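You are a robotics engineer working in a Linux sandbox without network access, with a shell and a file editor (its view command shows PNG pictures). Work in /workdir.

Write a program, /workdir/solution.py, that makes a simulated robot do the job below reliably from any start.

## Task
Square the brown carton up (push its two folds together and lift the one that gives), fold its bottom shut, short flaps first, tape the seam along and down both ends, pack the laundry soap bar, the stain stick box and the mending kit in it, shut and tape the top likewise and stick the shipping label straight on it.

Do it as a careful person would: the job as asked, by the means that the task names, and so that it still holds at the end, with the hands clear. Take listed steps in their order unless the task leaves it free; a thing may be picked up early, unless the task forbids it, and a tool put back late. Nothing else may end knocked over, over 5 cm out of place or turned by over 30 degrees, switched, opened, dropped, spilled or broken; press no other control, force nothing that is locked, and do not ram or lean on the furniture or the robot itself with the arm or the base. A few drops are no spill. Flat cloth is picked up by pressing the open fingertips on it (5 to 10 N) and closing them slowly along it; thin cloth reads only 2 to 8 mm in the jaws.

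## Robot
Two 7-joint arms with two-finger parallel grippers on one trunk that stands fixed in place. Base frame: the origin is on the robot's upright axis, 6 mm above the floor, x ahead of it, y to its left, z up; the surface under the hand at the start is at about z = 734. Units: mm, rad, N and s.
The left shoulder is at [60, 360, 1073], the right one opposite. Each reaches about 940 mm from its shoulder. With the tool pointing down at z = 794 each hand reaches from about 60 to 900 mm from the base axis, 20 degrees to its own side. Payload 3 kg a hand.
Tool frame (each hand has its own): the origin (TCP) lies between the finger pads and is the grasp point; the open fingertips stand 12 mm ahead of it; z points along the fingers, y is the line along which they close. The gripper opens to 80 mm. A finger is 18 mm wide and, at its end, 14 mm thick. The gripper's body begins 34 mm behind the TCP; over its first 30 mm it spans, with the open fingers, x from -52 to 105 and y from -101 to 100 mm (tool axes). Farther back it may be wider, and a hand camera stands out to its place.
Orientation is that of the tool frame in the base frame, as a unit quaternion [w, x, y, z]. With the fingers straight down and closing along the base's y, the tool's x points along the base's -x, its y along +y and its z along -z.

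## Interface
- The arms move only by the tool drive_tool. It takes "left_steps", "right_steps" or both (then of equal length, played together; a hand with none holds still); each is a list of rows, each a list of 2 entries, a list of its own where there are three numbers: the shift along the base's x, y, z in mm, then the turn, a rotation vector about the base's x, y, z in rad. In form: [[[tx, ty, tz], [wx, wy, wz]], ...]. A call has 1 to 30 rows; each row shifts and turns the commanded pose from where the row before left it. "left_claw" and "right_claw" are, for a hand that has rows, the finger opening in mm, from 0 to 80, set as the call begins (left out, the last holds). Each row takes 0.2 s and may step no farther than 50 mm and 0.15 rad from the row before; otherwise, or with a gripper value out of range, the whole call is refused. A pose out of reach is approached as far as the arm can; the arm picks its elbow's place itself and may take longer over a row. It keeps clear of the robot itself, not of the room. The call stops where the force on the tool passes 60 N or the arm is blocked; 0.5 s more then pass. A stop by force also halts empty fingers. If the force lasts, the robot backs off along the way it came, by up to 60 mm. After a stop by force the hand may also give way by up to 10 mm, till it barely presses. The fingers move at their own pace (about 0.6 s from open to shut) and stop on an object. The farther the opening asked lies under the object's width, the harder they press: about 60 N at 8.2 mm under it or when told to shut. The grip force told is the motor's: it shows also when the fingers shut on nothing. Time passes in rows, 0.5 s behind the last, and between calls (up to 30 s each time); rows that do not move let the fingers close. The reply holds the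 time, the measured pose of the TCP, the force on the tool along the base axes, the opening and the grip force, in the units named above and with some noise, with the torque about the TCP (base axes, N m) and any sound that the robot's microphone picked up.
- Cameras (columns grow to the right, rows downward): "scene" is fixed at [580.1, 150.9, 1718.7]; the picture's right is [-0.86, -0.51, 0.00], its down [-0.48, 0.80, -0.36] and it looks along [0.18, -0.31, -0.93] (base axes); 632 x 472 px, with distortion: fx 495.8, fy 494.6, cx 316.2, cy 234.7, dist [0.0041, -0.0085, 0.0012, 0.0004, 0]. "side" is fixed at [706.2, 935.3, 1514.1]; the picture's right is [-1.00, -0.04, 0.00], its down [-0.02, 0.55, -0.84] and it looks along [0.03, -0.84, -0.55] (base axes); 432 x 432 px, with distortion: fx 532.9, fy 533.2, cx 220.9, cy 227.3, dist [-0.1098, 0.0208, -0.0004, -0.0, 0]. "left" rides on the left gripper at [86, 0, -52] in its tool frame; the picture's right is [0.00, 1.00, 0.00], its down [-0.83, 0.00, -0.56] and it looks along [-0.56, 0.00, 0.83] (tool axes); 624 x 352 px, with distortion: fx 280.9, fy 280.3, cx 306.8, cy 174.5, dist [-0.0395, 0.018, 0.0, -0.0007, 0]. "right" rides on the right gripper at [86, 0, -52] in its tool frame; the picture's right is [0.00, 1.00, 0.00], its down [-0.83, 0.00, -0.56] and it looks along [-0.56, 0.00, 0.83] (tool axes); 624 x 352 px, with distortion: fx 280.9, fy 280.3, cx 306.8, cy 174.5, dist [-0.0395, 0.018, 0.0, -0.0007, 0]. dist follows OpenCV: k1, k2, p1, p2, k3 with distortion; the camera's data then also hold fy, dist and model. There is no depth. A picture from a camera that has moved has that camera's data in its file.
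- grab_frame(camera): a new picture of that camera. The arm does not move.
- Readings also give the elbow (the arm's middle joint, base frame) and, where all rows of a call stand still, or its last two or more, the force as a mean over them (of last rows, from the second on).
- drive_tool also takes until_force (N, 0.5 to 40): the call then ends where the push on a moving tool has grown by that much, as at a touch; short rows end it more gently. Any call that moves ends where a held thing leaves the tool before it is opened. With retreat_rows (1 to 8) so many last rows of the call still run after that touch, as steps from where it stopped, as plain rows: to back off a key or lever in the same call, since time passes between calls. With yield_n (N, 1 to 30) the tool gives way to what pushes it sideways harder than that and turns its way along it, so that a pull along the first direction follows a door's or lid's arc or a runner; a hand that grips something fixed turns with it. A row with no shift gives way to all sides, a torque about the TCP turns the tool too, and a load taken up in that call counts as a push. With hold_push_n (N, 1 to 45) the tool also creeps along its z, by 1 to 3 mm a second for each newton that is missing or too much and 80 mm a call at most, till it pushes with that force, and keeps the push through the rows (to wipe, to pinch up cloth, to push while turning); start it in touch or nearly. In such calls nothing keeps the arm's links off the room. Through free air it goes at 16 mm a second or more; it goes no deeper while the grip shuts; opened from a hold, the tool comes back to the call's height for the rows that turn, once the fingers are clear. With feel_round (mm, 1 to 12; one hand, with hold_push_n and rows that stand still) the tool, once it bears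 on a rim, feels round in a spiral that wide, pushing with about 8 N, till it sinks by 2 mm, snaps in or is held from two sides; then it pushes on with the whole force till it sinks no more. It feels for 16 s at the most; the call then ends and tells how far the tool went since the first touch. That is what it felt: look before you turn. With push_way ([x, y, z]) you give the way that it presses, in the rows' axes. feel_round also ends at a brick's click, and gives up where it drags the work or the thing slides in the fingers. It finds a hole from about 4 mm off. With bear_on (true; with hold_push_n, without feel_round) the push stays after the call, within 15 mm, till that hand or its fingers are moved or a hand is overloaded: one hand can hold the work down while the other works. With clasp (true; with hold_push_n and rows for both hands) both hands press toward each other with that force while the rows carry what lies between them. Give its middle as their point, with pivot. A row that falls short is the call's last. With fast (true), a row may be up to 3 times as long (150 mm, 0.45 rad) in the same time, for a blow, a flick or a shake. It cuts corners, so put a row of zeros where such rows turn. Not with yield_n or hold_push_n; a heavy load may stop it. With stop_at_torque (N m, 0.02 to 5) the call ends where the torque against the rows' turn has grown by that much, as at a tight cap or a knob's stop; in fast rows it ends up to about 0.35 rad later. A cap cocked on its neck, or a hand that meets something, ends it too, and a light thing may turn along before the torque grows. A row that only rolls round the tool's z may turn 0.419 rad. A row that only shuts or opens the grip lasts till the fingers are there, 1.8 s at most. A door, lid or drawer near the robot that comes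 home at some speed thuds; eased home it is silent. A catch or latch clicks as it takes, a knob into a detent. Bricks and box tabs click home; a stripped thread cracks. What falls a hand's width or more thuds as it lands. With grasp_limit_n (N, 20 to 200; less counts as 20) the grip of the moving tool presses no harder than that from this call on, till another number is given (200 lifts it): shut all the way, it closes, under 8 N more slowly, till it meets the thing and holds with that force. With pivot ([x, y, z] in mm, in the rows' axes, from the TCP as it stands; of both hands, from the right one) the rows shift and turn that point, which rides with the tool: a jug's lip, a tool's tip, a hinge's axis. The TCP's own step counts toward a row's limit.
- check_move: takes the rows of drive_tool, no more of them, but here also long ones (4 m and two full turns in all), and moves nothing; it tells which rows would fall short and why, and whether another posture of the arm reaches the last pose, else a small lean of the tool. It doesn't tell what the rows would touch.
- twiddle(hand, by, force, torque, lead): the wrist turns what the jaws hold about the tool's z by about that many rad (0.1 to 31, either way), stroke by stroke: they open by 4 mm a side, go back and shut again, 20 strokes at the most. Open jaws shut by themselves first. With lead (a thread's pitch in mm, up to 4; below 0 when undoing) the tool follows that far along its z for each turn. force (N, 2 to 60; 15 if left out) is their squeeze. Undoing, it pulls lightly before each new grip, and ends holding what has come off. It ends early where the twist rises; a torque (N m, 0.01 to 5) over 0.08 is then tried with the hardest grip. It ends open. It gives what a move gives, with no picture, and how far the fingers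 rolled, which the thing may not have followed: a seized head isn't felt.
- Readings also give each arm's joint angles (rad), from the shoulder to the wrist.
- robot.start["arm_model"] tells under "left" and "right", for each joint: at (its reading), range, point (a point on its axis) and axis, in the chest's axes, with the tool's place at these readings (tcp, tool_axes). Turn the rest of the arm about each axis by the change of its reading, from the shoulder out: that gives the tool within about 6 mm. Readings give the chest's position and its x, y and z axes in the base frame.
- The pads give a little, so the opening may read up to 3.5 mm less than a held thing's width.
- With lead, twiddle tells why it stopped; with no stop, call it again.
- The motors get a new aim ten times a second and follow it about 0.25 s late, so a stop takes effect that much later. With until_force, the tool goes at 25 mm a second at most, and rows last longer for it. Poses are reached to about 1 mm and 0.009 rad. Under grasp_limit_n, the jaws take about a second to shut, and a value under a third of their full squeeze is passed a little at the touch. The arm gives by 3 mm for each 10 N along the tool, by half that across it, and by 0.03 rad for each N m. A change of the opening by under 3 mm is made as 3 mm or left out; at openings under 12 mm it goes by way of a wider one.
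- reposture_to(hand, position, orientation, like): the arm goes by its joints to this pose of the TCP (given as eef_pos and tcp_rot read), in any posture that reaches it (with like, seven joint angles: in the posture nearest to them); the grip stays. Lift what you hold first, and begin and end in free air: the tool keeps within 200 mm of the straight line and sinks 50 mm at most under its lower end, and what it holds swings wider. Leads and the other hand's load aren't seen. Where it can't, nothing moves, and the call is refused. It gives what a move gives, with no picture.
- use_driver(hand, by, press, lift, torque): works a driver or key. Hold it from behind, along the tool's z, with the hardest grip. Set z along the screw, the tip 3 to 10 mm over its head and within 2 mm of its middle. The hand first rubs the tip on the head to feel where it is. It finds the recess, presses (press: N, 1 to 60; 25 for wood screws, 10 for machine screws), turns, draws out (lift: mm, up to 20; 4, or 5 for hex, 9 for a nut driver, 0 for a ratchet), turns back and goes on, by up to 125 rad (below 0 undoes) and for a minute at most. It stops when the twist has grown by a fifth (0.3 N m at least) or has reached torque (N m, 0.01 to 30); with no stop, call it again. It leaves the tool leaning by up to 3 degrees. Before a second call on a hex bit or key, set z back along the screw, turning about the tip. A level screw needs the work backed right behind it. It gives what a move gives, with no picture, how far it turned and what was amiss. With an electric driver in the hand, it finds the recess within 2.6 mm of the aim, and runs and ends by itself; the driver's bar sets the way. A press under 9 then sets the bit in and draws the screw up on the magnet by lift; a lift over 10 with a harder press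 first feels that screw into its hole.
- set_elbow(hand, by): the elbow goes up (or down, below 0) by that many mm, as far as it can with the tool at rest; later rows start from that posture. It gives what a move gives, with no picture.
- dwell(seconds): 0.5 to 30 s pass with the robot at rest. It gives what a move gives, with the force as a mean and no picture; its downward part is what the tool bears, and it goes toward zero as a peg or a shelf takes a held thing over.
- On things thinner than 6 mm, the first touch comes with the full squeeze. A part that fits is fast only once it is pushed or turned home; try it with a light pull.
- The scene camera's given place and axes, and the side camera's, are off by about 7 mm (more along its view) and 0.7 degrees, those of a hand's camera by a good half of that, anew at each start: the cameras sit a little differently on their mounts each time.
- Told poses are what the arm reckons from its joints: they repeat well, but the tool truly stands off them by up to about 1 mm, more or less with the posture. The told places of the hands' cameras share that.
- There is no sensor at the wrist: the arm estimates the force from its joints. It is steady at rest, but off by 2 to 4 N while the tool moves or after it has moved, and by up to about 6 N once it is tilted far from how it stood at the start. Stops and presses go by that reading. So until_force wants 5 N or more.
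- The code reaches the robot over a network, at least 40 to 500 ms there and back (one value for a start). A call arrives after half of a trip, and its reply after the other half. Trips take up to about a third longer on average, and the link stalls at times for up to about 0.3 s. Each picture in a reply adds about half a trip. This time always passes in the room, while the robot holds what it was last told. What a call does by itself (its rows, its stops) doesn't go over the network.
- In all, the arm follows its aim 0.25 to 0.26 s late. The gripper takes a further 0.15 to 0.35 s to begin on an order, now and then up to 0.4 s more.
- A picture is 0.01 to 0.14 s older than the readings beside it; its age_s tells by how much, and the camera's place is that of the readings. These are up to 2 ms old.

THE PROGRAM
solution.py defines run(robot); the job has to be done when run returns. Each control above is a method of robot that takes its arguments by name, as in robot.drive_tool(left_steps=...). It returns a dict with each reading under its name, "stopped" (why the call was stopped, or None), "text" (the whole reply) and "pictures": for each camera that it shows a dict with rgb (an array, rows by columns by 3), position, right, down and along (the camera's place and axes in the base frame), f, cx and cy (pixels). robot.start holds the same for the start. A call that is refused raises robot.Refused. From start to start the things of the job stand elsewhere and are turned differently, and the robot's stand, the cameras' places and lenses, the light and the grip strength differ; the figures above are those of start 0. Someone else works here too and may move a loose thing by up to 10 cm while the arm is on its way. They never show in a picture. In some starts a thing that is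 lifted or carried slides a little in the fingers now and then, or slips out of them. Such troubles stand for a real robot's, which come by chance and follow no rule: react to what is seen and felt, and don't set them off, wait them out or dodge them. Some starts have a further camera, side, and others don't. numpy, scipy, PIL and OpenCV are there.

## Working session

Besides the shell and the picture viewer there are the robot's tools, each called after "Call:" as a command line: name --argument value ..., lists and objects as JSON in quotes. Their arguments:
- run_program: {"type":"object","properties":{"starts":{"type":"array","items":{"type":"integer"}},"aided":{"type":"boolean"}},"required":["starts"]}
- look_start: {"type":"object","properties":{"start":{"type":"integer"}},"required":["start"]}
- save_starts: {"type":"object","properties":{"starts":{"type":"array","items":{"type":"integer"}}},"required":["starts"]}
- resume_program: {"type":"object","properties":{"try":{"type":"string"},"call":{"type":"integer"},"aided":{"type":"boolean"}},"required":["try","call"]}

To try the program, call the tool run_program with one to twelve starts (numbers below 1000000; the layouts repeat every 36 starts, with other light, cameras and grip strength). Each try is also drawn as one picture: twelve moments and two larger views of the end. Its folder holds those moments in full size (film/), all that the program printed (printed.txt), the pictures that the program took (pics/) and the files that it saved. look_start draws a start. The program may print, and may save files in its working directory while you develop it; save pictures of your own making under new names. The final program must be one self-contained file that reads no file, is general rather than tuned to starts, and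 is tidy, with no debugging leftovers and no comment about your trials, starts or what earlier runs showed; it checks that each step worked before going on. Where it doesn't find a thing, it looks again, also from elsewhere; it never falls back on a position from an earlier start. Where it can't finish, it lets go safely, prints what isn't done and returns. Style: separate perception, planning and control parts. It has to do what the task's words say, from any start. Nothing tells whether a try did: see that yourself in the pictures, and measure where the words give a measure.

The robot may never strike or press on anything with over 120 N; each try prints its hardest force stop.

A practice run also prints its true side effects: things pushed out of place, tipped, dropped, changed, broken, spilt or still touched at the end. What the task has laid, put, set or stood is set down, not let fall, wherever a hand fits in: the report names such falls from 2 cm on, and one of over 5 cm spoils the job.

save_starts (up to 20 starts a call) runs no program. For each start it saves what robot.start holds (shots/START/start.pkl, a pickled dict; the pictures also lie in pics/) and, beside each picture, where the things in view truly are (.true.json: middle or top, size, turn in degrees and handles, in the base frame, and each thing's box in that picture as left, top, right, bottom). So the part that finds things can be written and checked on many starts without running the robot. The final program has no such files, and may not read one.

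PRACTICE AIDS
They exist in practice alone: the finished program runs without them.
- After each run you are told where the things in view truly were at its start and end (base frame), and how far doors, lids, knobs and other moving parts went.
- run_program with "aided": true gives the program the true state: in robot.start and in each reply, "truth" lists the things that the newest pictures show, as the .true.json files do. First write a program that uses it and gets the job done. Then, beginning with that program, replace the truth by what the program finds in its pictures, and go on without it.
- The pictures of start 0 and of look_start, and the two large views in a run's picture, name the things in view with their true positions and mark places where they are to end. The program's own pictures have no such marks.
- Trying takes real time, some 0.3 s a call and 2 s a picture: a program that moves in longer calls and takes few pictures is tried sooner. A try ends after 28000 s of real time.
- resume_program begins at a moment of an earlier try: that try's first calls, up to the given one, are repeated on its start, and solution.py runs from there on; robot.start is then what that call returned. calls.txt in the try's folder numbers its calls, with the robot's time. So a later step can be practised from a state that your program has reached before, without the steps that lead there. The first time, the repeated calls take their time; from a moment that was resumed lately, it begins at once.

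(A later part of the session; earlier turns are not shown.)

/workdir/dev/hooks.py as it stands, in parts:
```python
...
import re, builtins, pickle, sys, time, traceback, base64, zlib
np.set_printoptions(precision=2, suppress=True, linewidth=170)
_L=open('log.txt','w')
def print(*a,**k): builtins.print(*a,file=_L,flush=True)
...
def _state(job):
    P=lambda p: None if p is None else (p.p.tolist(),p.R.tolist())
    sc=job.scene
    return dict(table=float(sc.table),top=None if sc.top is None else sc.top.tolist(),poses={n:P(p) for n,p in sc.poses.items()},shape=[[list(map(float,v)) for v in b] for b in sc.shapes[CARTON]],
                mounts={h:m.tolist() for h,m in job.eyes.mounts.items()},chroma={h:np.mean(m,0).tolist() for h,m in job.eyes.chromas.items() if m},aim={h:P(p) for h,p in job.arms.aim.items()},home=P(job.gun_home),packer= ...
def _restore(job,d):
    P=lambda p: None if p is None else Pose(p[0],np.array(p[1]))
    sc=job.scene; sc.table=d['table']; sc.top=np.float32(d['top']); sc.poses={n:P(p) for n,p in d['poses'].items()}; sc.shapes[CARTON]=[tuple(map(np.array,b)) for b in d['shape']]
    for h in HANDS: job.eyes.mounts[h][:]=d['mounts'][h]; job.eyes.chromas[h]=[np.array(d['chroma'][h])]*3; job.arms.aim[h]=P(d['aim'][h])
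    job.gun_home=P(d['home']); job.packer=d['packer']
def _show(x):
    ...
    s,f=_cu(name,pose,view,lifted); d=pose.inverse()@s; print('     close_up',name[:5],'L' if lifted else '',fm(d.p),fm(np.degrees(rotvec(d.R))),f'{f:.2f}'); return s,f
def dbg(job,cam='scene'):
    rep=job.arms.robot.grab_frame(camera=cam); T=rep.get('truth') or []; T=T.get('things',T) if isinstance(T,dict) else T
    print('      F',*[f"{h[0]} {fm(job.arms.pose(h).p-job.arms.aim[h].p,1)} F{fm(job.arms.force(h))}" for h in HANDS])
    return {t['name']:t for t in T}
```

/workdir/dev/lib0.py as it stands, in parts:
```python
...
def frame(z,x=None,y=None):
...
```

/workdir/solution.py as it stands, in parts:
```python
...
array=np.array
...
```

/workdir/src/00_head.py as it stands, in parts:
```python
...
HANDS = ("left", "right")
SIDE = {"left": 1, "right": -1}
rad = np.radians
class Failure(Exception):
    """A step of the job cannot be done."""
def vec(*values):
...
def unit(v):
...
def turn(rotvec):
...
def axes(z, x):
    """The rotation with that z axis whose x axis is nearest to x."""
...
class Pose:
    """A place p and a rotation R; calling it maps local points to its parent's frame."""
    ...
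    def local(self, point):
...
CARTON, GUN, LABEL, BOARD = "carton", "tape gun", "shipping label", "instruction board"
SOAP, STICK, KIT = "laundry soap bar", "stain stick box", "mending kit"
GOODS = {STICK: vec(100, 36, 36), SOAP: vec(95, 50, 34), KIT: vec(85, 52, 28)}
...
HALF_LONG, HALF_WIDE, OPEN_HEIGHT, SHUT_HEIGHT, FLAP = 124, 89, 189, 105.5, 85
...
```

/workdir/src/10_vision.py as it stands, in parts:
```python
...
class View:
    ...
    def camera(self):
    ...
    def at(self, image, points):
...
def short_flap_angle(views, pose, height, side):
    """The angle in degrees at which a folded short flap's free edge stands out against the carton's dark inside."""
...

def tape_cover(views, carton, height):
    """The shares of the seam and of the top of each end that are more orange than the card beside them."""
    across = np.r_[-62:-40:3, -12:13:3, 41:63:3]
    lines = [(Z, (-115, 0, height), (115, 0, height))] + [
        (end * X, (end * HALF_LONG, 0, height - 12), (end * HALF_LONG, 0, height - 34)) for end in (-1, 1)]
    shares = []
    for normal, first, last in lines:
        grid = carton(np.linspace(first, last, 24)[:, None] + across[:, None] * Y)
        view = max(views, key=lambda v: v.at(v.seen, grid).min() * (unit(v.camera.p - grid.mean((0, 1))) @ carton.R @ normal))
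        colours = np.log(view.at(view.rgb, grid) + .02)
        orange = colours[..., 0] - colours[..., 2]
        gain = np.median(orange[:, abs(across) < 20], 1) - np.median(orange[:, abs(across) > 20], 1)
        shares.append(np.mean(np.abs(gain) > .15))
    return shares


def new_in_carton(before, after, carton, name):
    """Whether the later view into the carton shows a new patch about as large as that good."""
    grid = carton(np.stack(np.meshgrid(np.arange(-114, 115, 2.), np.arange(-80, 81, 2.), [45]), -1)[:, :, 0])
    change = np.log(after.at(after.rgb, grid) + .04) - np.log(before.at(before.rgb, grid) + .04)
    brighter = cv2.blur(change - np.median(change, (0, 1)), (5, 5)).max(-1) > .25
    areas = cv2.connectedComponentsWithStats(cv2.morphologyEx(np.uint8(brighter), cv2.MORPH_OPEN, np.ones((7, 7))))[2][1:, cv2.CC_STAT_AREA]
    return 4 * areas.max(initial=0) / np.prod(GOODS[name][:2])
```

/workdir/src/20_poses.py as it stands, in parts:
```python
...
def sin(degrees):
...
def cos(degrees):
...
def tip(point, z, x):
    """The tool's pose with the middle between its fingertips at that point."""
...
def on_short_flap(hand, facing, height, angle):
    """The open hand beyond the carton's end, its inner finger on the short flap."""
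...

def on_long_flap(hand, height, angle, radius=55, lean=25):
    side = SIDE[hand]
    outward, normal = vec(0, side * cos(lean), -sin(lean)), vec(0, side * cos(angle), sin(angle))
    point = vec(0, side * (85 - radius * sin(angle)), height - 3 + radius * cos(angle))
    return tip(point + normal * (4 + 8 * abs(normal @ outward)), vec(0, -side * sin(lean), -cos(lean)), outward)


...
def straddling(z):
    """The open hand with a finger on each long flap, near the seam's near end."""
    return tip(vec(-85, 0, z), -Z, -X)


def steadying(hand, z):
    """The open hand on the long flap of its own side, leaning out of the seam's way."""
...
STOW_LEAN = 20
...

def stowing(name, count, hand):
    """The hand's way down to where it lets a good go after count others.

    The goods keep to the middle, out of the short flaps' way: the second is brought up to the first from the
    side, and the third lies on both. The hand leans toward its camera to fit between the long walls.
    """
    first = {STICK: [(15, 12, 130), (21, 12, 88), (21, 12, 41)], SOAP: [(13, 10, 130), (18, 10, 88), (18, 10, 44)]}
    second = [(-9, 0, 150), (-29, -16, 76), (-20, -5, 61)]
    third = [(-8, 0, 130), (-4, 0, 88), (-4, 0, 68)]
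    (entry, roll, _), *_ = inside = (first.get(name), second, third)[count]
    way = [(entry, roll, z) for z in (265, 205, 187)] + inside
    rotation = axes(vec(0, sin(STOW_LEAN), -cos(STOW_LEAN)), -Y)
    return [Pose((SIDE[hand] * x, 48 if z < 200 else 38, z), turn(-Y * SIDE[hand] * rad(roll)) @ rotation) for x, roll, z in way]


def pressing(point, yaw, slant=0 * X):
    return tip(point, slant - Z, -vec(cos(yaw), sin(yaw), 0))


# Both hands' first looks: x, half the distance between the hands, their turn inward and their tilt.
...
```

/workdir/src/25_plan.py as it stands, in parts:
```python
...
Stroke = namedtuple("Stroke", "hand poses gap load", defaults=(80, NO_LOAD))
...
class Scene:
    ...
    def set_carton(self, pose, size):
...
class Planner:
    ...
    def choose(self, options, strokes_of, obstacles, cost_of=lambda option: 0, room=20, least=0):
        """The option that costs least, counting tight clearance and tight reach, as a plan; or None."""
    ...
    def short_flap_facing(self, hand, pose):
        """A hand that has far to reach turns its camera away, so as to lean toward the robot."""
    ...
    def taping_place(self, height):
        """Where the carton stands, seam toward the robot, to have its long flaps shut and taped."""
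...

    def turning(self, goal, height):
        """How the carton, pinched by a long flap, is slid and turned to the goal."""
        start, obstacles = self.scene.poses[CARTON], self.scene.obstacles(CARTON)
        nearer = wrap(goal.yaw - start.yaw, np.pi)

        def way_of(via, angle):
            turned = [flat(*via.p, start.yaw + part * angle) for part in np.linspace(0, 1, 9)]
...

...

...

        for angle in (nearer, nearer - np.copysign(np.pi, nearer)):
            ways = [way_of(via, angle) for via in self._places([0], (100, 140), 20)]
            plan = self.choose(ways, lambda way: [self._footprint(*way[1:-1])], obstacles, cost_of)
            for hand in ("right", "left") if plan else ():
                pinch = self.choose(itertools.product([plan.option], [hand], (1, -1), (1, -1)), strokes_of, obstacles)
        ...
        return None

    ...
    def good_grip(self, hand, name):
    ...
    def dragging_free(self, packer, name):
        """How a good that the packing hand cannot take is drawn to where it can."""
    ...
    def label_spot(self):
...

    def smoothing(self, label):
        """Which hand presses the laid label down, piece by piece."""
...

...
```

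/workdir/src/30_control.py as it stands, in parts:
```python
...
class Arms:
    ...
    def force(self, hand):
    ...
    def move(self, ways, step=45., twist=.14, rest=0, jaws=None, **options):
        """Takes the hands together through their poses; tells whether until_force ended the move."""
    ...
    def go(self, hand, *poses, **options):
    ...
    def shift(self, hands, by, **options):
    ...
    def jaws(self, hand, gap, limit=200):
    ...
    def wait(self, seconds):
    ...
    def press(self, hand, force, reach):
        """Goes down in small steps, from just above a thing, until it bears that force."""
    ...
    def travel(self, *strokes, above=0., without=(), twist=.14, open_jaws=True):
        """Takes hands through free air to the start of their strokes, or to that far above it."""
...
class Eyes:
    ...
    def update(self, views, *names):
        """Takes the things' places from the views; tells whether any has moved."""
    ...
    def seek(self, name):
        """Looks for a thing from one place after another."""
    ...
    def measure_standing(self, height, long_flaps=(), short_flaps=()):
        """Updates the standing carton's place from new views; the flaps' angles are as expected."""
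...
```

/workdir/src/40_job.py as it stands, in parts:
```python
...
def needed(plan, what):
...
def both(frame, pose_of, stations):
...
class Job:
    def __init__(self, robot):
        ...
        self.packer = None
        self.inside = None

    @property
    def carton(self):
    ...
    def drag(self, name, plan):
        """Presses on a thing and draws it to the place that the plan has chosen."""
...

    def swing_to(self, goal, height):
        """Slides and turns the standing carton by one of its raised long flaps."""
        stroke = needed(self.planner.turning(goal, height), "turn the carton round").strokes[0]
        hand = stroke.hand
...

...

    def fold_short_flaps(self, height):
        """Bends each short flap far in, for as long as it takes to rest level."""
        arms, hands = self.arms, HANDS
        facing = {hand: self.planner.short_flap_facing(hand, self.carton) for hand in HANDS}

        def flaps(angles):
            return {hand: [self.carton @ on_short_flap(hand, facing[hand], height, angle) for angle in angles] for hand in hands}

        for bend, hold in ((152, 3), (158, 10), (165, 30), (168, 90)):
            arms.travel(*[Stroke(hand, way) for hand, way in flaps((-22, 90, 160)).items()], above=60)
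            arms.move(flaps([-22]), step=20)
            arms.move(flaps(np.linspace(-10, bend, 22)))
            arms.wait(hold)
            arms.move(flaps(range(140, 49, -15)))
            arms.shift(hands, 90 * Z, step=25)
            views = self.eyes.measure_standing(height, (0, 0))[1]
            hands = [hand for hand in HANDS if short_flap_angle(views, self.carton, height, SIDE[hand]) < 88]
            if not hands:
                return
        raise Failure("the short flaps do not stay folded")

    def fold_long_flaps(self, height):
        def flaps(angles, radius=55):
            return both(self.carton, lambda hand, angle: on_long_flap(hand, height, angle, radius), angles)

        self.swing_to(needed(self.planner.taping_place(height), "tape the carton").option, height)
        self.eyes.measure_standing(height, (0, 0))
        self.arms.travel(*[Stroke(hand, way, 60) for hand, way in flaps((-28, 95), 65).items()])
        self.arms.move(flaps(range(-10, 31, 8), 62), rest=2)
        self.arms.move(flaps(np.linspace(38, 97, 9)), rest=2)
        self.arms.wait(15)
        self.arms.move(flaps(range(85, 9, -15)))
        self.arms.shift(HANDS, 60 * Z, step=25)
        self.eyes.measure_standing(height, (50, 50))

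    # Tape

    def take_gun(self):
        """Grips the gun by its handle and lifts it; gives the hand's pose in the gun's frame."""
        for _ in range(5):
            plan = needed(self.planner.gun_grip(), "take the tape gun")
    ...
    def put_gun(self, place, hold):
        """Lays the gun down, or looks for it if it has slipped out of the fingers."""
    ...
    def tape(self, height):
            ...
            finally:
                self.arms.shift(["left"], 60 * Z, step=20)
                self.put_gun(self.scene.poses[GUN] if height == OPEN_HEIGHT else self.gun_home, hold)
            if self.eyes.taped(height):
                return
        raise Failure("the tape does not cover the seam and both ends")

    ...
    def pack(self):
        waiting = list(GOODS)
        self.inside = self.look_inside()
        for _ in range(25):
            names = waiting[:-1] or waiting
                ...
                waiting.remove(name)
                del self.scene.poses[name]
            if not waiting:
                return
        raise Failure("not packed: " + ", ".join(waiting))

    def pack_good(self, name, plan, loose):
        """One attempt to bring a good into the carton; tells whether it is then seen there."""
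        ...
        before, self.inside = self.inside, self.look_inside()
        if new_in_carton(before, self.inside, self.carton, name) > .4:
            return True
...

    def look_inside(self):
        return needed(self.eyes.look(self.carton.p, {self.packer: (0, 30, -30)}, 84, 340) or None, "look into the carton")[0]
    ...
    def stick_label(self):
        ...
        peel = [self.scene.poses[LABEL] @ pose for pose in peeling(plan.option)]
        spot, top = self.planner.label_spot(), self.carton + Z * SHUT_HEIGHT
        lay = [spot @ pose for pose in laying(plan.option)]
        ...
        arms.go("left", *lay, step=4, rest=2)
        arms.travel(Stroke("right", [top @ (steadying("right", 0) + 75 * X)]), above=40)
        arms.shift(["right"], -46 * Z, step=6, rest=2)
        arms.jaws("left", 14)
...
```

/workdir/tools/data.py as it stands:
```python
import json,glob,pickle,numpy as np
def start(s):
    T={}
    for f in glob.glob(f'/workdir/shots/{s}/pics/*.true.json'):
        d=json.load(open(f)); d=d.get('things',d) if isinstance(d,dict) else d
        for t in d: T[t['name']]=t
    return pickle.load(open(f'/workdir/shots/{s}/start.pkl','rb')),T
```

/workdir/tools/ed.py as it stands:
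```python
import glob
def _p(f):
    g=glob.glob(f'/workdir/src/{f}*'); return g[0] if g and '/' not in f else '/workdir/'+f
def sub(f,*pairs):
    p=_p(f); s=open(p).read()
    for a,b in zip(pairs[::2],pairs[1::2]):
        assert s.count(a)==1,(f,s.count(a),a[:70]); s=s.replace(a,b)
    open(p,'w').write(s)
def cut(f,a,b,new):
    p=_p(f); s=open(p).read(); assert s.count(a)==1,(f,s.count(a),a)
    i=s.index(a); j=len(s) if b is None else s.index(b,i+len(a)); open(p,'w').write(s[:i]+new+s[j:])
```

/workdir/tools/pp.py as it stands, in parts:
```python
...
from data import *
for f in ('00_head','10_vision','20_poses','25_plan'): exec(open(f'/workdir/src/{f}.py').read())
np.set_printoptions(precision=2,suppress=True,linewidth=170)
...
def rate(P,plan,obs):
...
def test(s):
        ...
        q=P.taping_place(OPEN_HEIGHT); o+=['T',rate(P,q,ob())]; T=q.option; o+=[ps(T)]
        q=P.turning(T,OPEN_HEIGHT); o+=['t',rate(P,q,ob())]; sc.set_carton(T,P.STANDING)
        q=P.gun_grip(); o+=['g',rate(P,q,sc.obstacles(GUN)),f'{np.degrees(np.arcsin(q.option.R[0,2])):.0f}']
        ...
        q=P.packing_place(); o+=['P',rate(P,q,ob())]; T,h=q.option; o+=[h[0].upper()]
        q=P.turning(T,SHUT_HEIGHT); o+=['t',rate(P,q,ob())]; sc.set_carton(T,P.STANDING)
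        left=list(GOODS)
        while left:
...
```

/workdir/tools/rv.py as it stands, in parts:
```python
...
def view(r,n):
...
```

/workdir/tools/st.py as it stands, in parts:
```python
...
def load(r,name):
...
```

```bash
cd /workdir && ./py - <<'E'
from ed import *
sub('20_poses','''    return tip(vec(-85, 0, z), -Z, -X)''','''    return tip(vec(-85, 0, z), vec(sin(12), 0, -cos(12)), -X)''',
'''def on_long_flap(''','''def on_near_short_flap(height):
    """The shut fingers on the folded short flap, close to its crease; the hand leans out of the long flaps' way."""
    return tip(vec(-97, 0, height), vec(sin(52), 0, -cos(52)), -X)


def on_long_flap(''')
sub('25_plan','''    def turning(self, goal, height):
        """How the carton, pinched by a long flap, is slid and turned to the goal."""''','''    def turning(self, goal, height, near_end):
        """How the carton, pinched by a long flap, is slid and turned to the goal; near_end, unless 0, ends up toward -x."""''',
'''        for angle in (nearer, nearer - np.copysign(np.pi, nearer)):
''','''        for angle in (nearer, nearer - np.copysign(np.pi, nearer)):
            if near_end * np.cos(start.yaw + angle - goal.yaw) > 0:
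                continue
''','''    def smoothing(self''','''    def steadying_beside(self, obstacles):
        """Where the right hand holds the shut carton down while the left one is over it."""
        top = self.scene.poses[CARTON] + Z * SHUT_HEIGHT
        return self.choose(range(75, 166, 30), lambda x: [Stroke("right", [top @ (steadying("right", up) + x * X) for up in (40, 0)])],
                           obstacles, room=100, least=-40)

    def smoothing(self''')
cut('40_job','    def fold_short_flaps(','    # Tape','''    def fold_short_flaps(self, height):
        """Bends each short flap far in till it rests level; one that will not is left to be held down later."""
        arms, hands = self.arms, HANDS
        facing = {hand: self.planner.short_flap_facing(hand, self.carton) for hand in HANDS}

        def flaps(angles):
            return {hand: [self.carton @ on_short_flap(hand, facing[hand], height, angle) for angle in angles] for hand in hands}

        for tries, (bend, hold) in enumerate(((155, 6), (158, 10), (165, 30), (168, 60))):
            arms.travel(*[Stroke(hand, way) for hand, way in flaps((-22, 90, 160)).items()], above=60)
            arms.move(flaps([-22]), step=20)
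            arms.move(flaps(np.linspace(-10, bend, 22)))
            blocked = [hand for hand in hands if arms.force(hand)[2] > 14]
            arms.wait(hold)
            arms.move(flaps(range(140, 49, -15)))
            arms.shift(hands, 90 * Z, step=25)
            views = self.eyes.measure_standing(height, (0, 0))[1]
            hands = [hand for hand in hands if short_flap_angle(views, self.carton, height, SIDE[hand]) < 88]
            if not hands or len(hands) == 1 and (tries or hands[0] in blocked):
                self.sprung_end = sum(SIDE[hand] for hand in hands)
                return
        raise Failure("the short flaps do not stay folded")

    def fold_long_flaps(self, height):
        arms = self.arms

        def flaps(angles, radius=55, hands=HANDS):
            aside = {"left": 0, "right": 45 * abs(self.sprung_end)}
            return {hand: [self.carton @ (on_long_flap(hand, height, angle, radius) + aside[hand] * X) for angle in angles] for hand in hands}

        def begin(*hands):
            arms.travel(*[Stroke(hand, way, 60) for hand, way in flaps((-28, 95), 65, hands).items()])
            arms.move(flaps(range(-10, 47, 8), 60, hands), rest=2)

        self.swing_to(needed(self.planner.taping_place(height), "tape the carton").option, height, self.sprung_end)
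        self.eyes.measure_standing(height, (0, 0))
        if self.sprung_end:
            holding = self.carton @ on_near_short_flap(height)
            arms.travel(Stroke("left", [holding], 0), above=90)
            arms.go("left", holding + 25 * Z, holding + -2 * Z, step=8)
            begin("right")
            arms.go("left", holding + 15 * Z, holding + self.carton.R @ vec(-50, 0, 90), step=15)
            begin("left")
        else:
            begin(*HANDS)
        arms.move(flaps(np.linspace(53, 97, 7)), rest=2)
        arms.wait(15)
        arms.move(flaps(range(85, 9, -15)))
        arms.shift(HANDS, 60 * Z, step=25)
        if min(self.eyes.measure_standing(height, (50, 50))[0].long_flaps) < 35:
            raise Failure("the long flaps do not stay folded")

''')
sub('40_job','''    def swing_to(self, goal, height):''','''    def swing_to(self, goal, height, near_end=0):''','self.planner.turning(goal, height)','self.planner.turning(goal, height, near_end)',
'''        self.inside = None
''','''        self.inside = None
        self.sprung_end = 0
''','''                self.arms.shift(["left"], 60 * Z, step=20)
                self.put_gun(self.scene.poses[GUN] if height == OPEN_HEIGHT else self.gun_home, hold)
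''','''                self.put_gun(self.scene.poses[GUN] if height == OPEN_HEIGHT else self.gun_home, hold)
                self.arms.shift(["left"], 60 * Z, step=20)
''','''        arms.travel(Stroke("right", [top @ (steadying("right", 0) + 75 * X)]), above=40)
''','''        arms.travel(*needed(self.planner.steadying_beside(arms.obstacles(["right"], [CARTON])), "hold the carton").strokes)
''','spot, top = self.planner.label_spot(), self.carton + Z * SHUT_HEIGHT','spot = self.planner.label_spot()')
cut('10_vision','def tape_cover(','def new_in_carton','''def tape_cover(views, carton, height):
    """The shares of the seam and of the top of each end whose tint, in some view, differs from the card beside them."""
    def stands_out(view, grid, normal):
        colours = np.log(view.at(view.rgb, grid) + .02)
        orange = colours[..., 0] - colours[..., 2]
        gain = np.median(orange[:, abs(across) < 20], 1) - np.median(orange[:, abs(across) > 20], 1)
        facing = unit(view.camera.p - grid.mean((0, 1))) @ carton.R @ normal > .3
        return (np.abs(gain) > .15) & (view.at(view.seen, grid).min(1) > .99) & facing

    across = np.r_[-62:-40:3, -12:13:3, 41:63:3]
    lines = [(Z, (-115, 0, height), (115, 0, height))] + [
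        (end * X, (end * HALF_LONG, 0, height - 12), (end * HALF_LONG, 0, height - 34)) for end in (-1, 1)]
    grids = [(carton(np.linspace(first, last, 24)[:, None] + across[:, None] * Y), normal) for normal, first, last in lines]
    return [np.any([stands_out(view, grid, normal) for view in views], 0).mean() for grid, normal in grids]


''')
sub('tools/pp.py',"q=P.turning(T,OPEN_HEIGHT); o+=['t',rate(P,q,ob())]","o+=['t']+[rate(P,P.turning(T,OPEN_HEIGHT,e),ob()) for e in (1,-1)]","""        q=P.turning(T,SHUT_HEIGHT); o+=['t',rate(P,q,ob())]; sc.set_carton(T,P.STANDING)
        left""","""        q=P.turning(T,SHUT_HEIGHT,0); o+=['t',rate(P,q,ob())]; sc.set_carton(T,P.STANDING)
        left""","q=P.turning(T,SHUT_HEIGHT); o+=['t',rate(P,q,ob())]","o+=['t']+[rate(P,P.turning(T,SHUT_HEIGHT,e),ob()) for e in (1,-1)]")
sub('dev/hooks.py',"packer=job.packer)","packer=job.packer,sprung=job.sprung_end)","job.packer=d['packer']","job.packer=d['packer']; job.sprung_end=d.get('sprung',0)")
E
./build from=055_start2:8
```

```text
resume 055_start2 call 361
```

Call:
resume_program --try "055_start2" --call 361 --aided true

```text
start 2: the program ran to its end; ended at 1034 s after 37 calls; force stops 1, the hardest at 67 N; side effects: parcel back top is still touched; parcel front top is still touched; picture: runs/056_start2/film.png
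truly, at the start (base frame, mm): brown carton middle [602.0, -132.0, 735.0], turned -84.0 degrees; laundry soap bar middle [576.0, 73.0, 750.0], turned 175.0 degrees; brown carton inside top [557.0, -137.0, 821.0], turned -84.0 degrees; stain stick box middle [439.0, 116.0, 751.0], turned -74.0 degrees; mending kit middle [608.0, 188.0, 747.0], turned -167.0 degrees; shipping label middle [728.0, 148.0, 808.0], turned -100.0 degrees; brown carton back wall middle [618.0, -301.0, 744.0], turned to 178.0 degrees (shut 90.0, open 0.0); brown carton back top flap middle [712.0, -292.0, 744.0], turned to 0.0 degrees (shut 90.0, open 0.0); brown carton right wall middle [622.0, -336.0, 738.0], turned to 2.0 degrees (shut 90.0, open 0.0); brown carton back bottom flap middle [525.0, -310.0, 744.0], turned to 0.0 degrees (shut 90.0, open 0.0); brown carton right top flap middle [711.0, -327.0, 738.0], turned to -0.0 degrees (shut 90.0, open 0.0); brown carton right bottom flap middle [532.0, -345.0, 738.0], turned to -0.0 degrees (shut 90.0, open 0.0); brown carton left wall middle [598.0, -97.0, 741.0], turned to 2.0 degrees (shut 90.0, open 0.0); brown carton front top flap middle [695.0, -123.0, 735.0], turned to 0.0 degrees (shut 90.0, open 0.0); brown carton left top flap middle [688.0, -88.0, 741.0], turned to 0.0 degrees (shut 90.0, open 0.0); brown carton front bottom flap middle [508.0, -141.0, 735.0], turned to 0.0 degrees (shut 90.0, open 0.0)
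truly, at the end (base frame, mm): brown carton middle [589.0, -372.0, 785.0], turned -167.0 degrees; laundry soap bar middle [571.0, -260.0, 753.0], turned -77.0 degrees; brown carton inside top [570.0, -288.0, 741.0], turned -167.0 degrees; stain stick box middle [522.0, -269.0, 758.0], turned -77.0 degrees; mending kit middle [571.0, -244.0, 784.0], turned 102.0 degrees; shipping label middle [728.0, 148.0, 808.0], turned -100.0 degrees; brown carton back top flap middle [549.0, -209.0, 879.0], turned to 7.3 degrees (shut 90.0, open 0.0); brown carton front top flap middle [586.0, -361.0, 877.0], turned to 15.5 degrees (shut 90.0, open 0.0); brown carton left top flap middle [646.0, -271.0, 826.0], turned to 97.3 degrees (shut 90.0, open 0.0); brown carton back wall middle [548.0, -204.0, 785.0], turned to 90.9 degrees (shut 90.0, open 0.0); brown carton right top flap middle [491.0, -305.0, 841.0], turned to 77.8 degrees (shut 90.0, open 0.0); brown carton left wall middle [687.0, -261.0, 785.0], turned to 89.1 degrees (shut 90.0, open 0.0); brown carton back bottom flap middle [558.0, -246.0, 735.0], turned to 90.1 degrees (shut 90.0, open 0.0); brown carton front bottom flap middle [580.0, -330.0, 735.0], turned to 90.1 degrees (shut 90.0, open 0.0); brown carton left bottom flap middle [646.0, -271.0, 739.0], turned to 90.8 degrees (shut 90.0, open 0.0); brown carton right wall middle [450.0, -315.0, 785.0], turned to 89.1 degrees (shut 90.0, open 0.0)
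truly, parts that move: brown carton back wall turns from 90 (shut) to 0 (open) degrees: 178 at the start, 45 to 178 on the way, 90.9 at the end; brown carton back top flap turns from 90 (shut) to 0 (open) degrees: 0 at the start, -0.1 to 7.3 on the way, 7.3 at the end; brown carton right wall turns from 90 (shut) to 0 (open) degrees: 2 at the start, 2 to 135 on the way, 89.1 at the end; brown carton back bottom flap turns from 90 (shut) to 0 (open) degrees: 0 at the start, -0.2 to 90.5 on the way, 90.1 at the end; brown carton right top flap turns from 90 (shut) to 0 (open) degrees: -0 at the start, -0 to 130.1 on the way, 77.8 at the end; brown carton right bottom flap turns from 90 (shut) to 0 (open) degrees: -0 at the start, -0 to 165.5 on the way, 89.9 at the end; brown carton left wall turns from 90 (shut) to 0 (open) degrees: 2 at the start, 2 to 135 on the way, 89.1 at the end; brown carton front top flap turns from 90 (shut) to 0 (open) degrees: 0 at the start, -1 to 16.8 on the way, 15.5 at the end
FAILED step 9 call 398: Stopped stopped in row 7 (left hand): the force on the tool passed its limit at 67 N (the readings are from after the stop); the commanded pose is now the mea sim 1034s real 95s
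```

```bash
cd /workdir && N=400 W=150 ./lg | grep "wait\|short_flap_angle\|PIC\|begin" | sed -E 's/carto.*( lt=)/\1/' ; n=$(grep PIC runs/056_start2/log.txt | head -2 | sed -E 's/^\[([0-9]+).*/runs\/056_start2\/v\1.png/'); ./py tools/mont.py /tmp/m.png 2 0.9 $n
```

```text
[367] 959s wait<fold_short_flaps dwell |l 560,-142,811 F1,-4,3 |r 593,-419,818 F-5,12,22/1.8
[373] snap<look PIC left  lt=97 rt=78 bw=92 lw=88 rw=88
[374] snap<look PIC right  lt=97 rt=78 bw=92 lw=88 rw=88
     short_flap_angle -> 98 
     short_flap_angle -> 48 
[384] snap<look PIC left  lt=97 rt=78 bw=92 lw=88 rw=88
[385] snap<look PIC right  lt=97 rt=78 bw=92 lw=88 rw=88
[391] 1015s begin |r 633,-327,892 F-1,-2,4 g60.0
[398] 1034s begin |l 569,-192,906 F-2,4,-0 g60.0 stopped in row 7 (left hand): the force on the tool passed its limit at 67 N (the readings are from a
```

View /tmp/m.png

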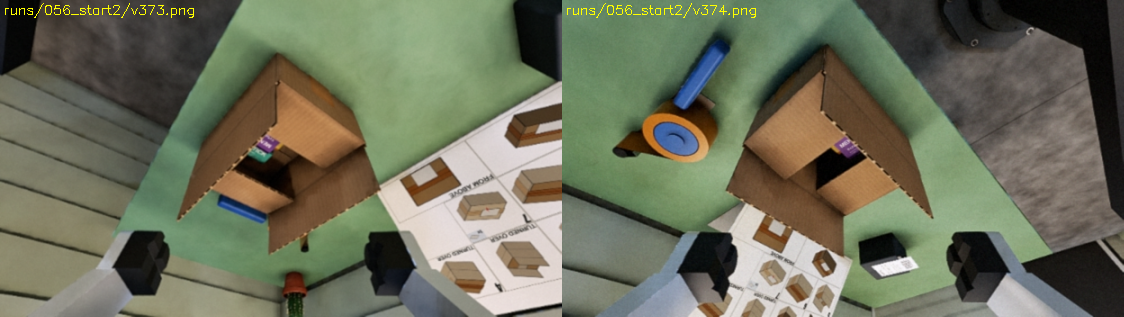

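```bash
cd /workdir && N=400 W=110 ./lg "" "\[385" | grep -v "_cross\|PIC" | head -12
```

```text
     fit_standing -> (578.6,-286.2,11.0 -2.46 [0.09 0.23]) 
[387] 1005s travel |l 474,-307,936 F-2,2,-1 g0.0/45.0
[388] 1008s fold_long_flaps  |l 475,-308,846 F-0,1,3 g0.0/45.0
[390] 1012s travel |r 648,-405,897 F-2,0,4 g60.0
[391] 1015s begin |r 633,-327,892 F-1,-2,4 g60.0
[392] 1017s fold_long_flaps  |l 424,-317,936 F-0,1,-2 g0.0/45.0
  !! FellShort a hand fell short of its goal
[396] 1031s travel |l 555,-155,897 F-3,9,-1 g60.0
[397] 1032s travel |l 554,-158,898 F-2,9,-1 g60.0
[398] 1034s begin |l 569,-192,906 F-2,4,-0 g60.0 stopped in row 7 (left hand): the force on the tool passed it
  !! Stopped stopped in row 7 (left hand): the force on the tool passed its limit at 67 N (the readings
FAILED step 9 call 398: Stopped stopped in row 7 (left hand): the force on the tool passed its limit at 67 N (
```

```bash
cd /workdir && ./py - <<'E'
from ed import *
cut('20_poses','def on_near_short_flap(','def on_long_flap(','')
sub('25_plan','''    def turning(self, goal, height, near_end):
        """How the carton, pinched by a long flap, is slid and turned to the goal; near_end, unless 0, ends up toward -x."""''','''    def turning(self, goal, height):
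        """How the carton, pinched by a long flap, is slid and turned to the goal."""''','''            if near_end * np.cos(start.yaw + angle - goal.yaw) > 0:
                continue
''','')
cut('40_job','    def fold_short_flaps(','    # Tape','''    def fold_short_flaps(self, height):
        """Bends each short flap far in, for as long as it takes to rest level."""
        arms, hands = self.arms, HANDS
        facing = {hand: self.planner.short_flap_facing(hand, self.carton) for hand in HANDS}

        def flaps(angles):
            return {hand: [self.carton @ on_short_flap(hand, facing[hand], height, angle) for angle in angles] for hand in hands}

        for bend, hold, least in ((155, 6, 88), (158, 10, 88), (162, 20, 87), (166, 40, 86)):
            arms.travel(*[Stroke(hand, way) for hand, way in flaps((-22, 90, 160)).items()], above=60)
            arms.move(flaps([-22]), step=20)
            arms.move(flaps(np.linspace(-10, bend, 22)))
            arms.wait(hold)
            arms.move(flaps(range(140, 49, -15)))
            arms.shift(hands, 90 * Z, step=25)
            views = self.eyes.measure_standing(height, (0, 0))[1]
            hands = [hand for hand in hands if short_flap_angle(views, self.carton, height, SIDE[hand]) < least]
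            if not hands:
                return
        raise Failure("the short flaps do not stay folded")

    def fold_long_flaps(self, height):
        def flaps(angles, radius=55):
            return both(self.carton, lambda hand, angle: on_long_flap(hand, height, angle, radius), angles)

        self.swing_to(needed(self.planner.taping_place(height), "tape the carton").option, height)
        self.eyes.measure_standing(height, (0, 0))
        self.arms.travel(*[Stroke(hand, way, 60) for hand, way in flaps((-28, 95), 65).items()])
        self.arms.move(flaps(range(-10, 31, 8), 62), rest=2)
        self.arms.move(flaps(np.linspace(38, 97, 9)), rest=2)
        self.arms.wait(15)
        self.arms.move(flaps(range(85, 9, -15)))
        self.arms.shift(HANDS, 60 * Z, step=25)
        if min(self.eyes.measure_standing(height, (50, 50))[0].long_flaps) < 30:
            raise Failure("the long flaps do not stay folded")

''')
sub('40_job','''    def swing_to(self, goal, height, near_end=0):''','''    def swing_to(self, goal, height):''','self.planner.turning(goal, height, near_end)','self.planner.turning(goal, height)','''        self.sprung_end = 0
''','')
sub('tools/pp.py',"o+=['t']+[rate(P,P.turning(T,OPEN_HEIGHT,e),ob()) for e in (1,-1)]","q=P.turning(T,OPEN_HEIGHT); o+=['t',rate(P,q,ob())]","T,SHUT_HEIGHT,0)","T,SHUT_HEIGHT)","o+=['t']+[rate(P,P.turning(T,SHUT_HEIGHT,e),ob()) for e in (1,-1)]","q=P.turning(T,SHUT_HEIGHT); o+=['t',rate(P,q,ob())]")
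sub('dev/hooks.py',"packer=job.packer,sprung=job.sprung_end)","packer=job.packer)","; job.sprung_end=d.get('sprung',0)","")
cut('10_vision','def new_in_carton(',None,'''def new_in_carton(before, after, carton):
    """Where a later view into the carton shows something new: points 2 mm apart, in the carton's frame."""
    grid = np.stack(np.meshgrid(np.arange(-114, 115, 2.), np.arange(-80, 81, 2.), [42]), -1)[:, :, 0]
    change = np.log(after.at(after.rgb, carton(grid)) + .04) - np.log(before.at(before.rgb, carton(grid)) + .04)
    brighter = cv2.blur(change - np.median(change, (0, 1)), (3, 3)).max(-1) > .25
    return grid[cv2.morphologyEx(np.uint8(brighter), cv2.MORPH_OPEN, np.ones((9, 9))) > 0]
''')
E
grep -B1 new_in_carton runs/055_start1/log.txt runs/048_start5/log.txt | grep -o "txt-\[[0-9]*\]" | tr '\n' ' '; grep -A4 "STEP 7" runs/055_start1/log.txt runs/048_start5/log.txt | grep PIC | cut -c1-40
```

```text
txt-[237] txt-[269] txt-[336] txt-[202] txt-[237] txt-[287] runs/055_start1/log.txt-[217] snap<look 
runs/048_start5/log.txt-[171] snap<look 
```

```bash
cd /workdir && cat > /tmp/t2.py <<'E'
from rv import *
rows=[]
for r,ns in (('055_start2',(246,287,308,361)),('055_start1',(217,237,269,336)),('048',(171,202,237,287))):
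    V=[view(r,n) for n in ns]; c=V[0].poses[CARTON]; ims=[]
    for v in V[1:]:
        g=new_in_carton(V[0],v,c)
        grid=np.stack(np.meshgrid(np.arange(-130,131,1.),np.arange(-90,91,1.),[42]),-1)[:,:,0]
        im=np.uint8(np.clip(v.at(v.raw,c(grid))*255,0,255))[:,:,::-1].copy(); m=np.zeros(im.shape[:2],np.uint8)
        for p in g: cv2.circle(m,(int(p[0]+130),int(p[1]+90)),2,1,-1)
        cv2.drawContours(im,cv2.findContours(m,cv2.RETR_EXTERNAL,cv2.CHAIN_APPROX_SIMPLE)[0],-1,(0,0,255),1); ims.append(im)
        print(r,len(g)*4,np.percentile(g[:,0],(1,99)),[(n[:2],round(c.local(v.T[n]['centre'])[0])) for n in GOODS if n in v.T and abs(c.local(v.T[n]['centre'])[0])<100])
    rows.append(np.hstack(ims))
cv2.imwrite('/tmp/m.png',np.vstack(rows))
E
./py /tmp/t2.py
```

```text
055_start2 2796 [-38. -12.] [('st', -30)]
055_start2 7864 [-60.  30.] [('st', -44), ('la', 5)]
055_start2 7772 [-62.  34.] [('st', -44), ('la', 5), ('me', 8)]
055_start1 4468 [-50.  -4.] [('la', -28)]
055_start1 7728 [-50.  34.] [('st', 19), ('la', -28)]
055_start1 7944 [-50.  34.] [('st', 19), ('la', -28), ('me', 6)]
048 3340 [-46. -14.] [('st', -30)]
048 7520 [-52.  32.] [('st', -35), ('la', 14)]
048 8780 [-112.   32.] [('st', -35), ('la', 14), ('me', 0)]
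```

View /tmp/m.png

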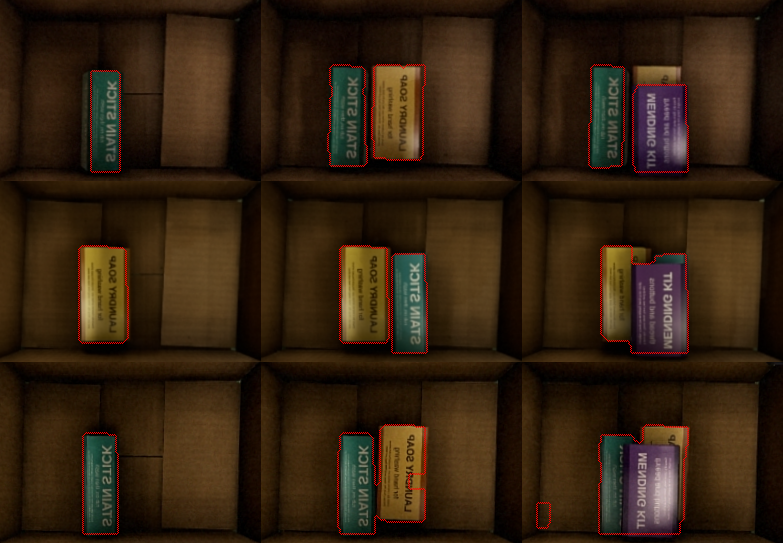

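```bash
cd /workdir && ./py - <<'E'
from ed import *
sub('10_vision','''    return grid[cv2.morphologyEx(np.uint8(brighter), cv2.MORPH_OPEN, np.ones((9, 9))) > 0]
''','''    _, patches, stats, _ = cv2.connectedComponentsWithStats(cv2.morphologyEx(np.uint8(brighter), cv2.MORPH_OPEN, np.ones((9, 9))))
    return grid[(stats[:, cv2.CC_STAT_AREA] > 300)[patches] & (patches > 0)]
''','shows something new: points','shows a new good: points')
sub('20_poses','''    way = [(entry, roll, z) for z in (265, 205, 187)] + inside
    rotation = axes(vec(0, sin(STOW_LEAN), -cos(STOW_LEAN)), -Y)
    return [Pose((SIDE[hand] * x, 48 if z < 200 else 38, z), turn(-Y * SIDE[hand] * rad(roll)) @ rotation) for x, roll, z in way]
''','''    way = [(entry, roll, z) for z in (265, 205, 187)] + inside
    return [in_carton(SIDE[hand] * x, SIDE[hand] * roll, z) for x, roll, z in way]


def gathering(edge):
    """The hand's way down to just above a good whose outer edge lies at that x, and the jaws' gap that reaches it."""
    x = np.sign(edge) * 16
    return [in_carton(x / 2, 0, z) for z in (265, 205, 187, 130)] + [in_carton(x, 0, 63, 12)], min(2 * abs(edge) - 78, 80)
''','''def stowing(name''','''def in_carton(x, roll, z, lean=STOW_LEAN):
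    """The hand in the open carton; it leans toward its camera to fit between the long walls."""
    y = 38 if z > 200 else 34 + .7 * lean
    return Pose((x, y, z), turn(-Y * rad(roll)) @ axes(vec(0, sin(lean), -cos(lean)), -Y))


def stowing(name''',''' The hand leans toward its camera to fit between the long walls.
    """''','''
    """''')
sub('40_job','''        self.inside = self.look_inside()
        for _ in range(25):''','''        empty = self.inside = self.look_inside()
        for _ in range(25):''','''                del self.scene.poses[name]
''','''                del self.scene.poses[name]
                if waiting:
                    self.gather(empty)
''','''        if new_in_carton(before, self.inside, self.carton, name) > .4:''','''        if len(new_in_carton(before, self.inside, self.carton)):''',
'''    def look_inside(self):''','''    def gather(self, empty):
        """Draws the goods toward the carton's middle till the short flaps can swing past them."""
        arms, hand = self.arms, self.packer
        for _ in range(4):
            edge = max(new_in_carton(empty, self.inside, self.carton)[:, 0], key=abs, default=0)
            if abs(edge) <= 52:
                return
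            way, gap = gathering(edge)
            way = [self.carton @ pose for pose in way]
            arms.travel(Stroke(hand, way, gap))
            arms.go(hand, *way, step=12, rest=2)
            if arms.press(hand, 4, 14):
                arms.shift([hand], -np.sign(edge) * min(abs(edge) - 43, 32) * self.carton.R[:, 0], step=3)
            arms.go(hand, arms.aim[hand] + 15 * Z, *way[-2::-1], step=12)
            self.inside = self.look_inside()

    def look_inside(self):''')
sub('dev/hooks.py','def dbg(job','''_nic=new_in_carton
def new_in_carton(*a):
    g=_nic(*a); print('     new_in_carton',len(g)*4,(g[:,0].min(),g[:,0].max()) if len(g) else ''); return g
def dbg(job''','np.set_printoptions(precision=2,','np.set_printoptions(legacy="1.25",precision=2,')
import pickle
d=pickle.load(open('runs/055_start2/v308.pkl','rb'))
st=d['state']; s1=pickle.load(open('runs/055_start2/state1.pkl','rb'))
st.update(call=308,step=7,start=s1['start']); st['poses'].pop('laundry soap bar')
pickle.dump(st,open('runs/055_start2/state7b.pkl','wb'))
E
sed -i 's/^new_in_carton$//' dev/trace.txt
cat > /tmp/x1.py <<'E'
def _pack(self):
    global new_in_carton
    self.inside=self.look_inside(); real=new_in_carton; calls=[]
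    def fake(*a):
        calls.append(1); return np.array([[-60. if len(calls)==1 else 0,0,0]])
    new_in_carton=fake; self.gather(None); new_in_carton=real
    for _ in range(5):
        plan=self.planner.good_grip(self.packer,KIT)
        if not plan: self.drag(KIT,self.planner.dragging_free(self.packer,KIT)); self.eyes.seek(KIT)
        elif self.pack_good(KIT,plan,[KIT]): del self.scene.poses[KIT]; return
Job.pack=_pack
E
./build from=055_start2:7b extra=/tmp/x1.py
```

```text
resume 055_start2 call 308
```

Call:
resume_program --try "055_start2" --call 308 --aided true

```text
start 2: the program ran to its end; ended at 1131 s after 117 calls; force stops 0; side effects: none; picture: runs/057_start2/film.png
truly, at the start (base frame, mm): brown carton middle [602.0, -132.0, 735.0], turned -84.0 degrees; laundry soap bar middle [576.0, 73.0, 750.0], turned 175.0 degrees; brown carton inside top [557.0, -137.0, 821.0], turned -84.0 degrees; stain stick box middle [439.0, 116.0, 751.0], turned -74.0 degrees; mending kit middle [608.0, 188.0, 747.0], turned -167.0 degrees; shipping label middle [728.0, 148.0, 808.0], turned -100.0 degrees; brown carton back wall middle [618.0, -301.0, 744.0], turned to 178.0 degrees (shut 90.0, open 0.0); brown carton back top flap middle [712.0, -292.0, 744.0], turned to 0.0 degrees (shut 90.0, open 0.0); brown carton right wall middle [622.0, -336.0, 738.0], turned to 2.0 degrees (shut 90.0, open 0.0); brown carton back bottom flap middle [525.0, -310.0, 744.0], turned to 0.0 degrees (shut 90.0, open 0.0); brown carton right top flap middle [711.0, -327.0, 738.0], turned to -0.0 degrees (shut 90.0, open 0.0); brown carton right bottom flap middle [532.0, -345.0, 738.0], turned to -0.0 degrees (shut 90.0, open 0.0); brown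 carton left wall middle [598.0, -97.0, 741.0], turned to 2.0 degrees (shut 90.0, open 0.0); brown carton front top flap middle [695.0, -123.0, 735.0], turned to 0.0 degrees (shut 90.0, open 0.0); brown carton left top flap middle [688.0, -88.0, 741.0], turned to 0.0 degrees (shut 90.0, open 0.0); brown carton front bottom flap middle [508.0, -141.0, 735.0], turned to 0.0 degrees (shut 90.0, open 0.0)
truly, at the end (base frame, mm): brown carton middle [679.0, -327.0, 785.0], turned -92.0 degrees; laundry soap bar middle [569.0, -318.0, 753.0], turned -1.0 degrees; brown carton inside top [592.0, -324.0, 741.0], turned -92.0 degrees; stain stick box middle [562.0, -369.0, 758.0], turned -1.0 degrees; mending kit middle [552.0, -322.0, 784.0], turned 179.0 degrees; shipping label middle [728.0, 148.0, 808.0], turned -100.0 degrees; brown carton back top flap middle [506.0, -327.0, 879.0], turned to 0.5 degrees (shut 90.0, open 0.0); brown carton right top flap middle [588.0, -406.0, 840.0], turned to 79.1 degrees (shut 90.0, open 0.0); brown carton left top flap middle [596.0, -248.0, 828.0], turned to 95.4 degrees (shut 90.0, open 0.0); brown carton front top flap middle [679.0, -327.0, 879.0], turned to -0.3 degrees (shut 90.0, open 0.0); brown carton right wall middle [588.0, -449.0, 785.0], turned to 87.8 degrees (shut 90.0, open 0.0); brown carton back wall middle [505.0, -327.0, 785.0], turned to 92.2 degrees (shut 90.0, open 0.0); brown carton left wall middle [596.0, -205.0, 785.0], turned to 87.8 degrees (shut 90.0, open 0.0); brown carton right bottom flap middle [588.0, -406.0, 738.0], turned to 89.7 degrees (shut 90.0, open 0.0); brown carton left bottom flap middle [596.0, -248.0, 739.0], turned to 90.8 degrees (shut 90.0, open 0.0); brown carton back bottom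 flap middle [549.0, -329.0, 735.0], turned to 90.0 degrees (shut 90.0, open 0.0)
truly, parts that move: brown carton back wall turns from 90 (shut) to 0 (open) degrees: 178 at the start, 45 to 178 on the way, 92.2 at the end; brown carton back top flap turns from 90 (shut) to 0 (open) degrees: 0 at the start, -0.1 to 2.4 on the way, 0.5 at the end; brown carton right wall turns from 90 (shut) to 0 (open) degrees: 2 at the start, 2 to 135 on the way, 87.8 at the end; brown carton back bottom flap turns from 90 (shut) to 0 (open) degrees: 0 at the start, -0.2 to 90.5 on the way, 90 at the end; brown carton right top flap turns from 90 (shut) to 0 (open) degrees: -0 at the start, -0 to 130.5 on the way, 79.1 at the end; brown carton right bottom flap turns from 90 (shut) to 0 (open) degrees: -0 at the start, -0 to 165.5 on the way, 89.7 at the end; brown carton left wall turns from 90 (shut) to 0 (open) degrees: 2 at the start, 2 to 135 on the way, 87.8 at the end; brown carton front top flap turns from 90 (shut) to 0 (open) degrees: 0 at the start, -1 to 2.6 on the way, -0.3 at the end
FAILED step 8 call 425: Failure the short flaps do not stay folded sim 1131s real 248s
```

```bash
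cd /workdir && N=400 W=170 G=1 ./lg | grep "gather\|press \|snap<look PIC\|!!\|new_in" | sed -E 's/(label|feede|leafl|tape):[^ ]*//g; s/ [a-z][a-z]=[0-9-]+//g' | head -16;  N=400 W=250 G=1 ./lg "" "STEP 11" | grep "PIC\|!!\|->" | sed -E 's/(soap|stick|kit|feede|leafl|tape):[^ ]*//g; s/ [a-z][a-z]=[0-9-]+//g'
```

```text
[311] snap<look PIC right carto:663,-282,785/-90/t90 soap:553,-278,754/1 stick:548,-327,758/2 kit:608,188,747/-167  rw
[314] 856s gather |r 534,-298,795 F-2,-0,2 g41.8
[315] 857s press |r 534,-298,794 F-1,-1,1 g41.8
[316] 858s press |r 535,-298,792 F-1,-2,2 g41.8
[317] 859s press |r 535,-298,790 F-2,-2,2 g41.8
[318] 860s press |r 534,-298,790 F-1,-2,4 g41.8
[319] 862s press |r 534,-298,790 F-2,-2,6 g41.8
[320] 863s press |r 534,-298,789 F-3,-2,8 g41.8
[321] 864s gather |r 535,-282,790 F-2,-5,4 g42.0/1.2
[322] 869s gather |r 539,-291,997 F-2,-0,2 g41.8
[325] snap<look PIC right carto:663,-276,785/-90/t90 soap:553,-272,754/1 stick:548,-321,758/1 kit:608,188,747/-167  rw
[329] 887s press |l 609,188,774 F0,-1,-0 g14.4
[330] 888s press |l 609,188,773 F0,-0,-1 g14.4
[331] 889s press |l 609,188,773 F1,-0,1 g14.4
[332] 890s press |l 609,188,773 F-1,0,5 g14.4
[339] snap<look PIC left carto:663,-276,785/-90/t90 soap:553,-272,754/1 stick:548,-321,758/1 kit:553,188,747/-167  
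```

```bash
cd /workdir && ./py - <<'E'
from ed import *
sub('20_poses','x = np.sign(edge) * 16','x = np.sign(edge) * 18','min(2 * abs(edge) - 78, 80)','min(2 * abs(edge) - 72, 80)')
sub('40_job','''                arms.shift([hand], -np.sign(edge) * min(abs(edge) - 43, 32) * self.carton.R[:, 0], step=3)
''','''                arms.jaws(hand, 13)
''','''        """Draws the goods toward the carton's middle till the short flaps can swing past them."""''','''        """Draws the goods toward the carton's middle till the short flaps can swing past them.

        A closing finger draws a good along, while the hand's body at the end wall keeps the carton from following.
        """''')
E
./build from=055_start2:7b extra=/tmp/x1.py
```

```text
resume 055_start2 call 308
```

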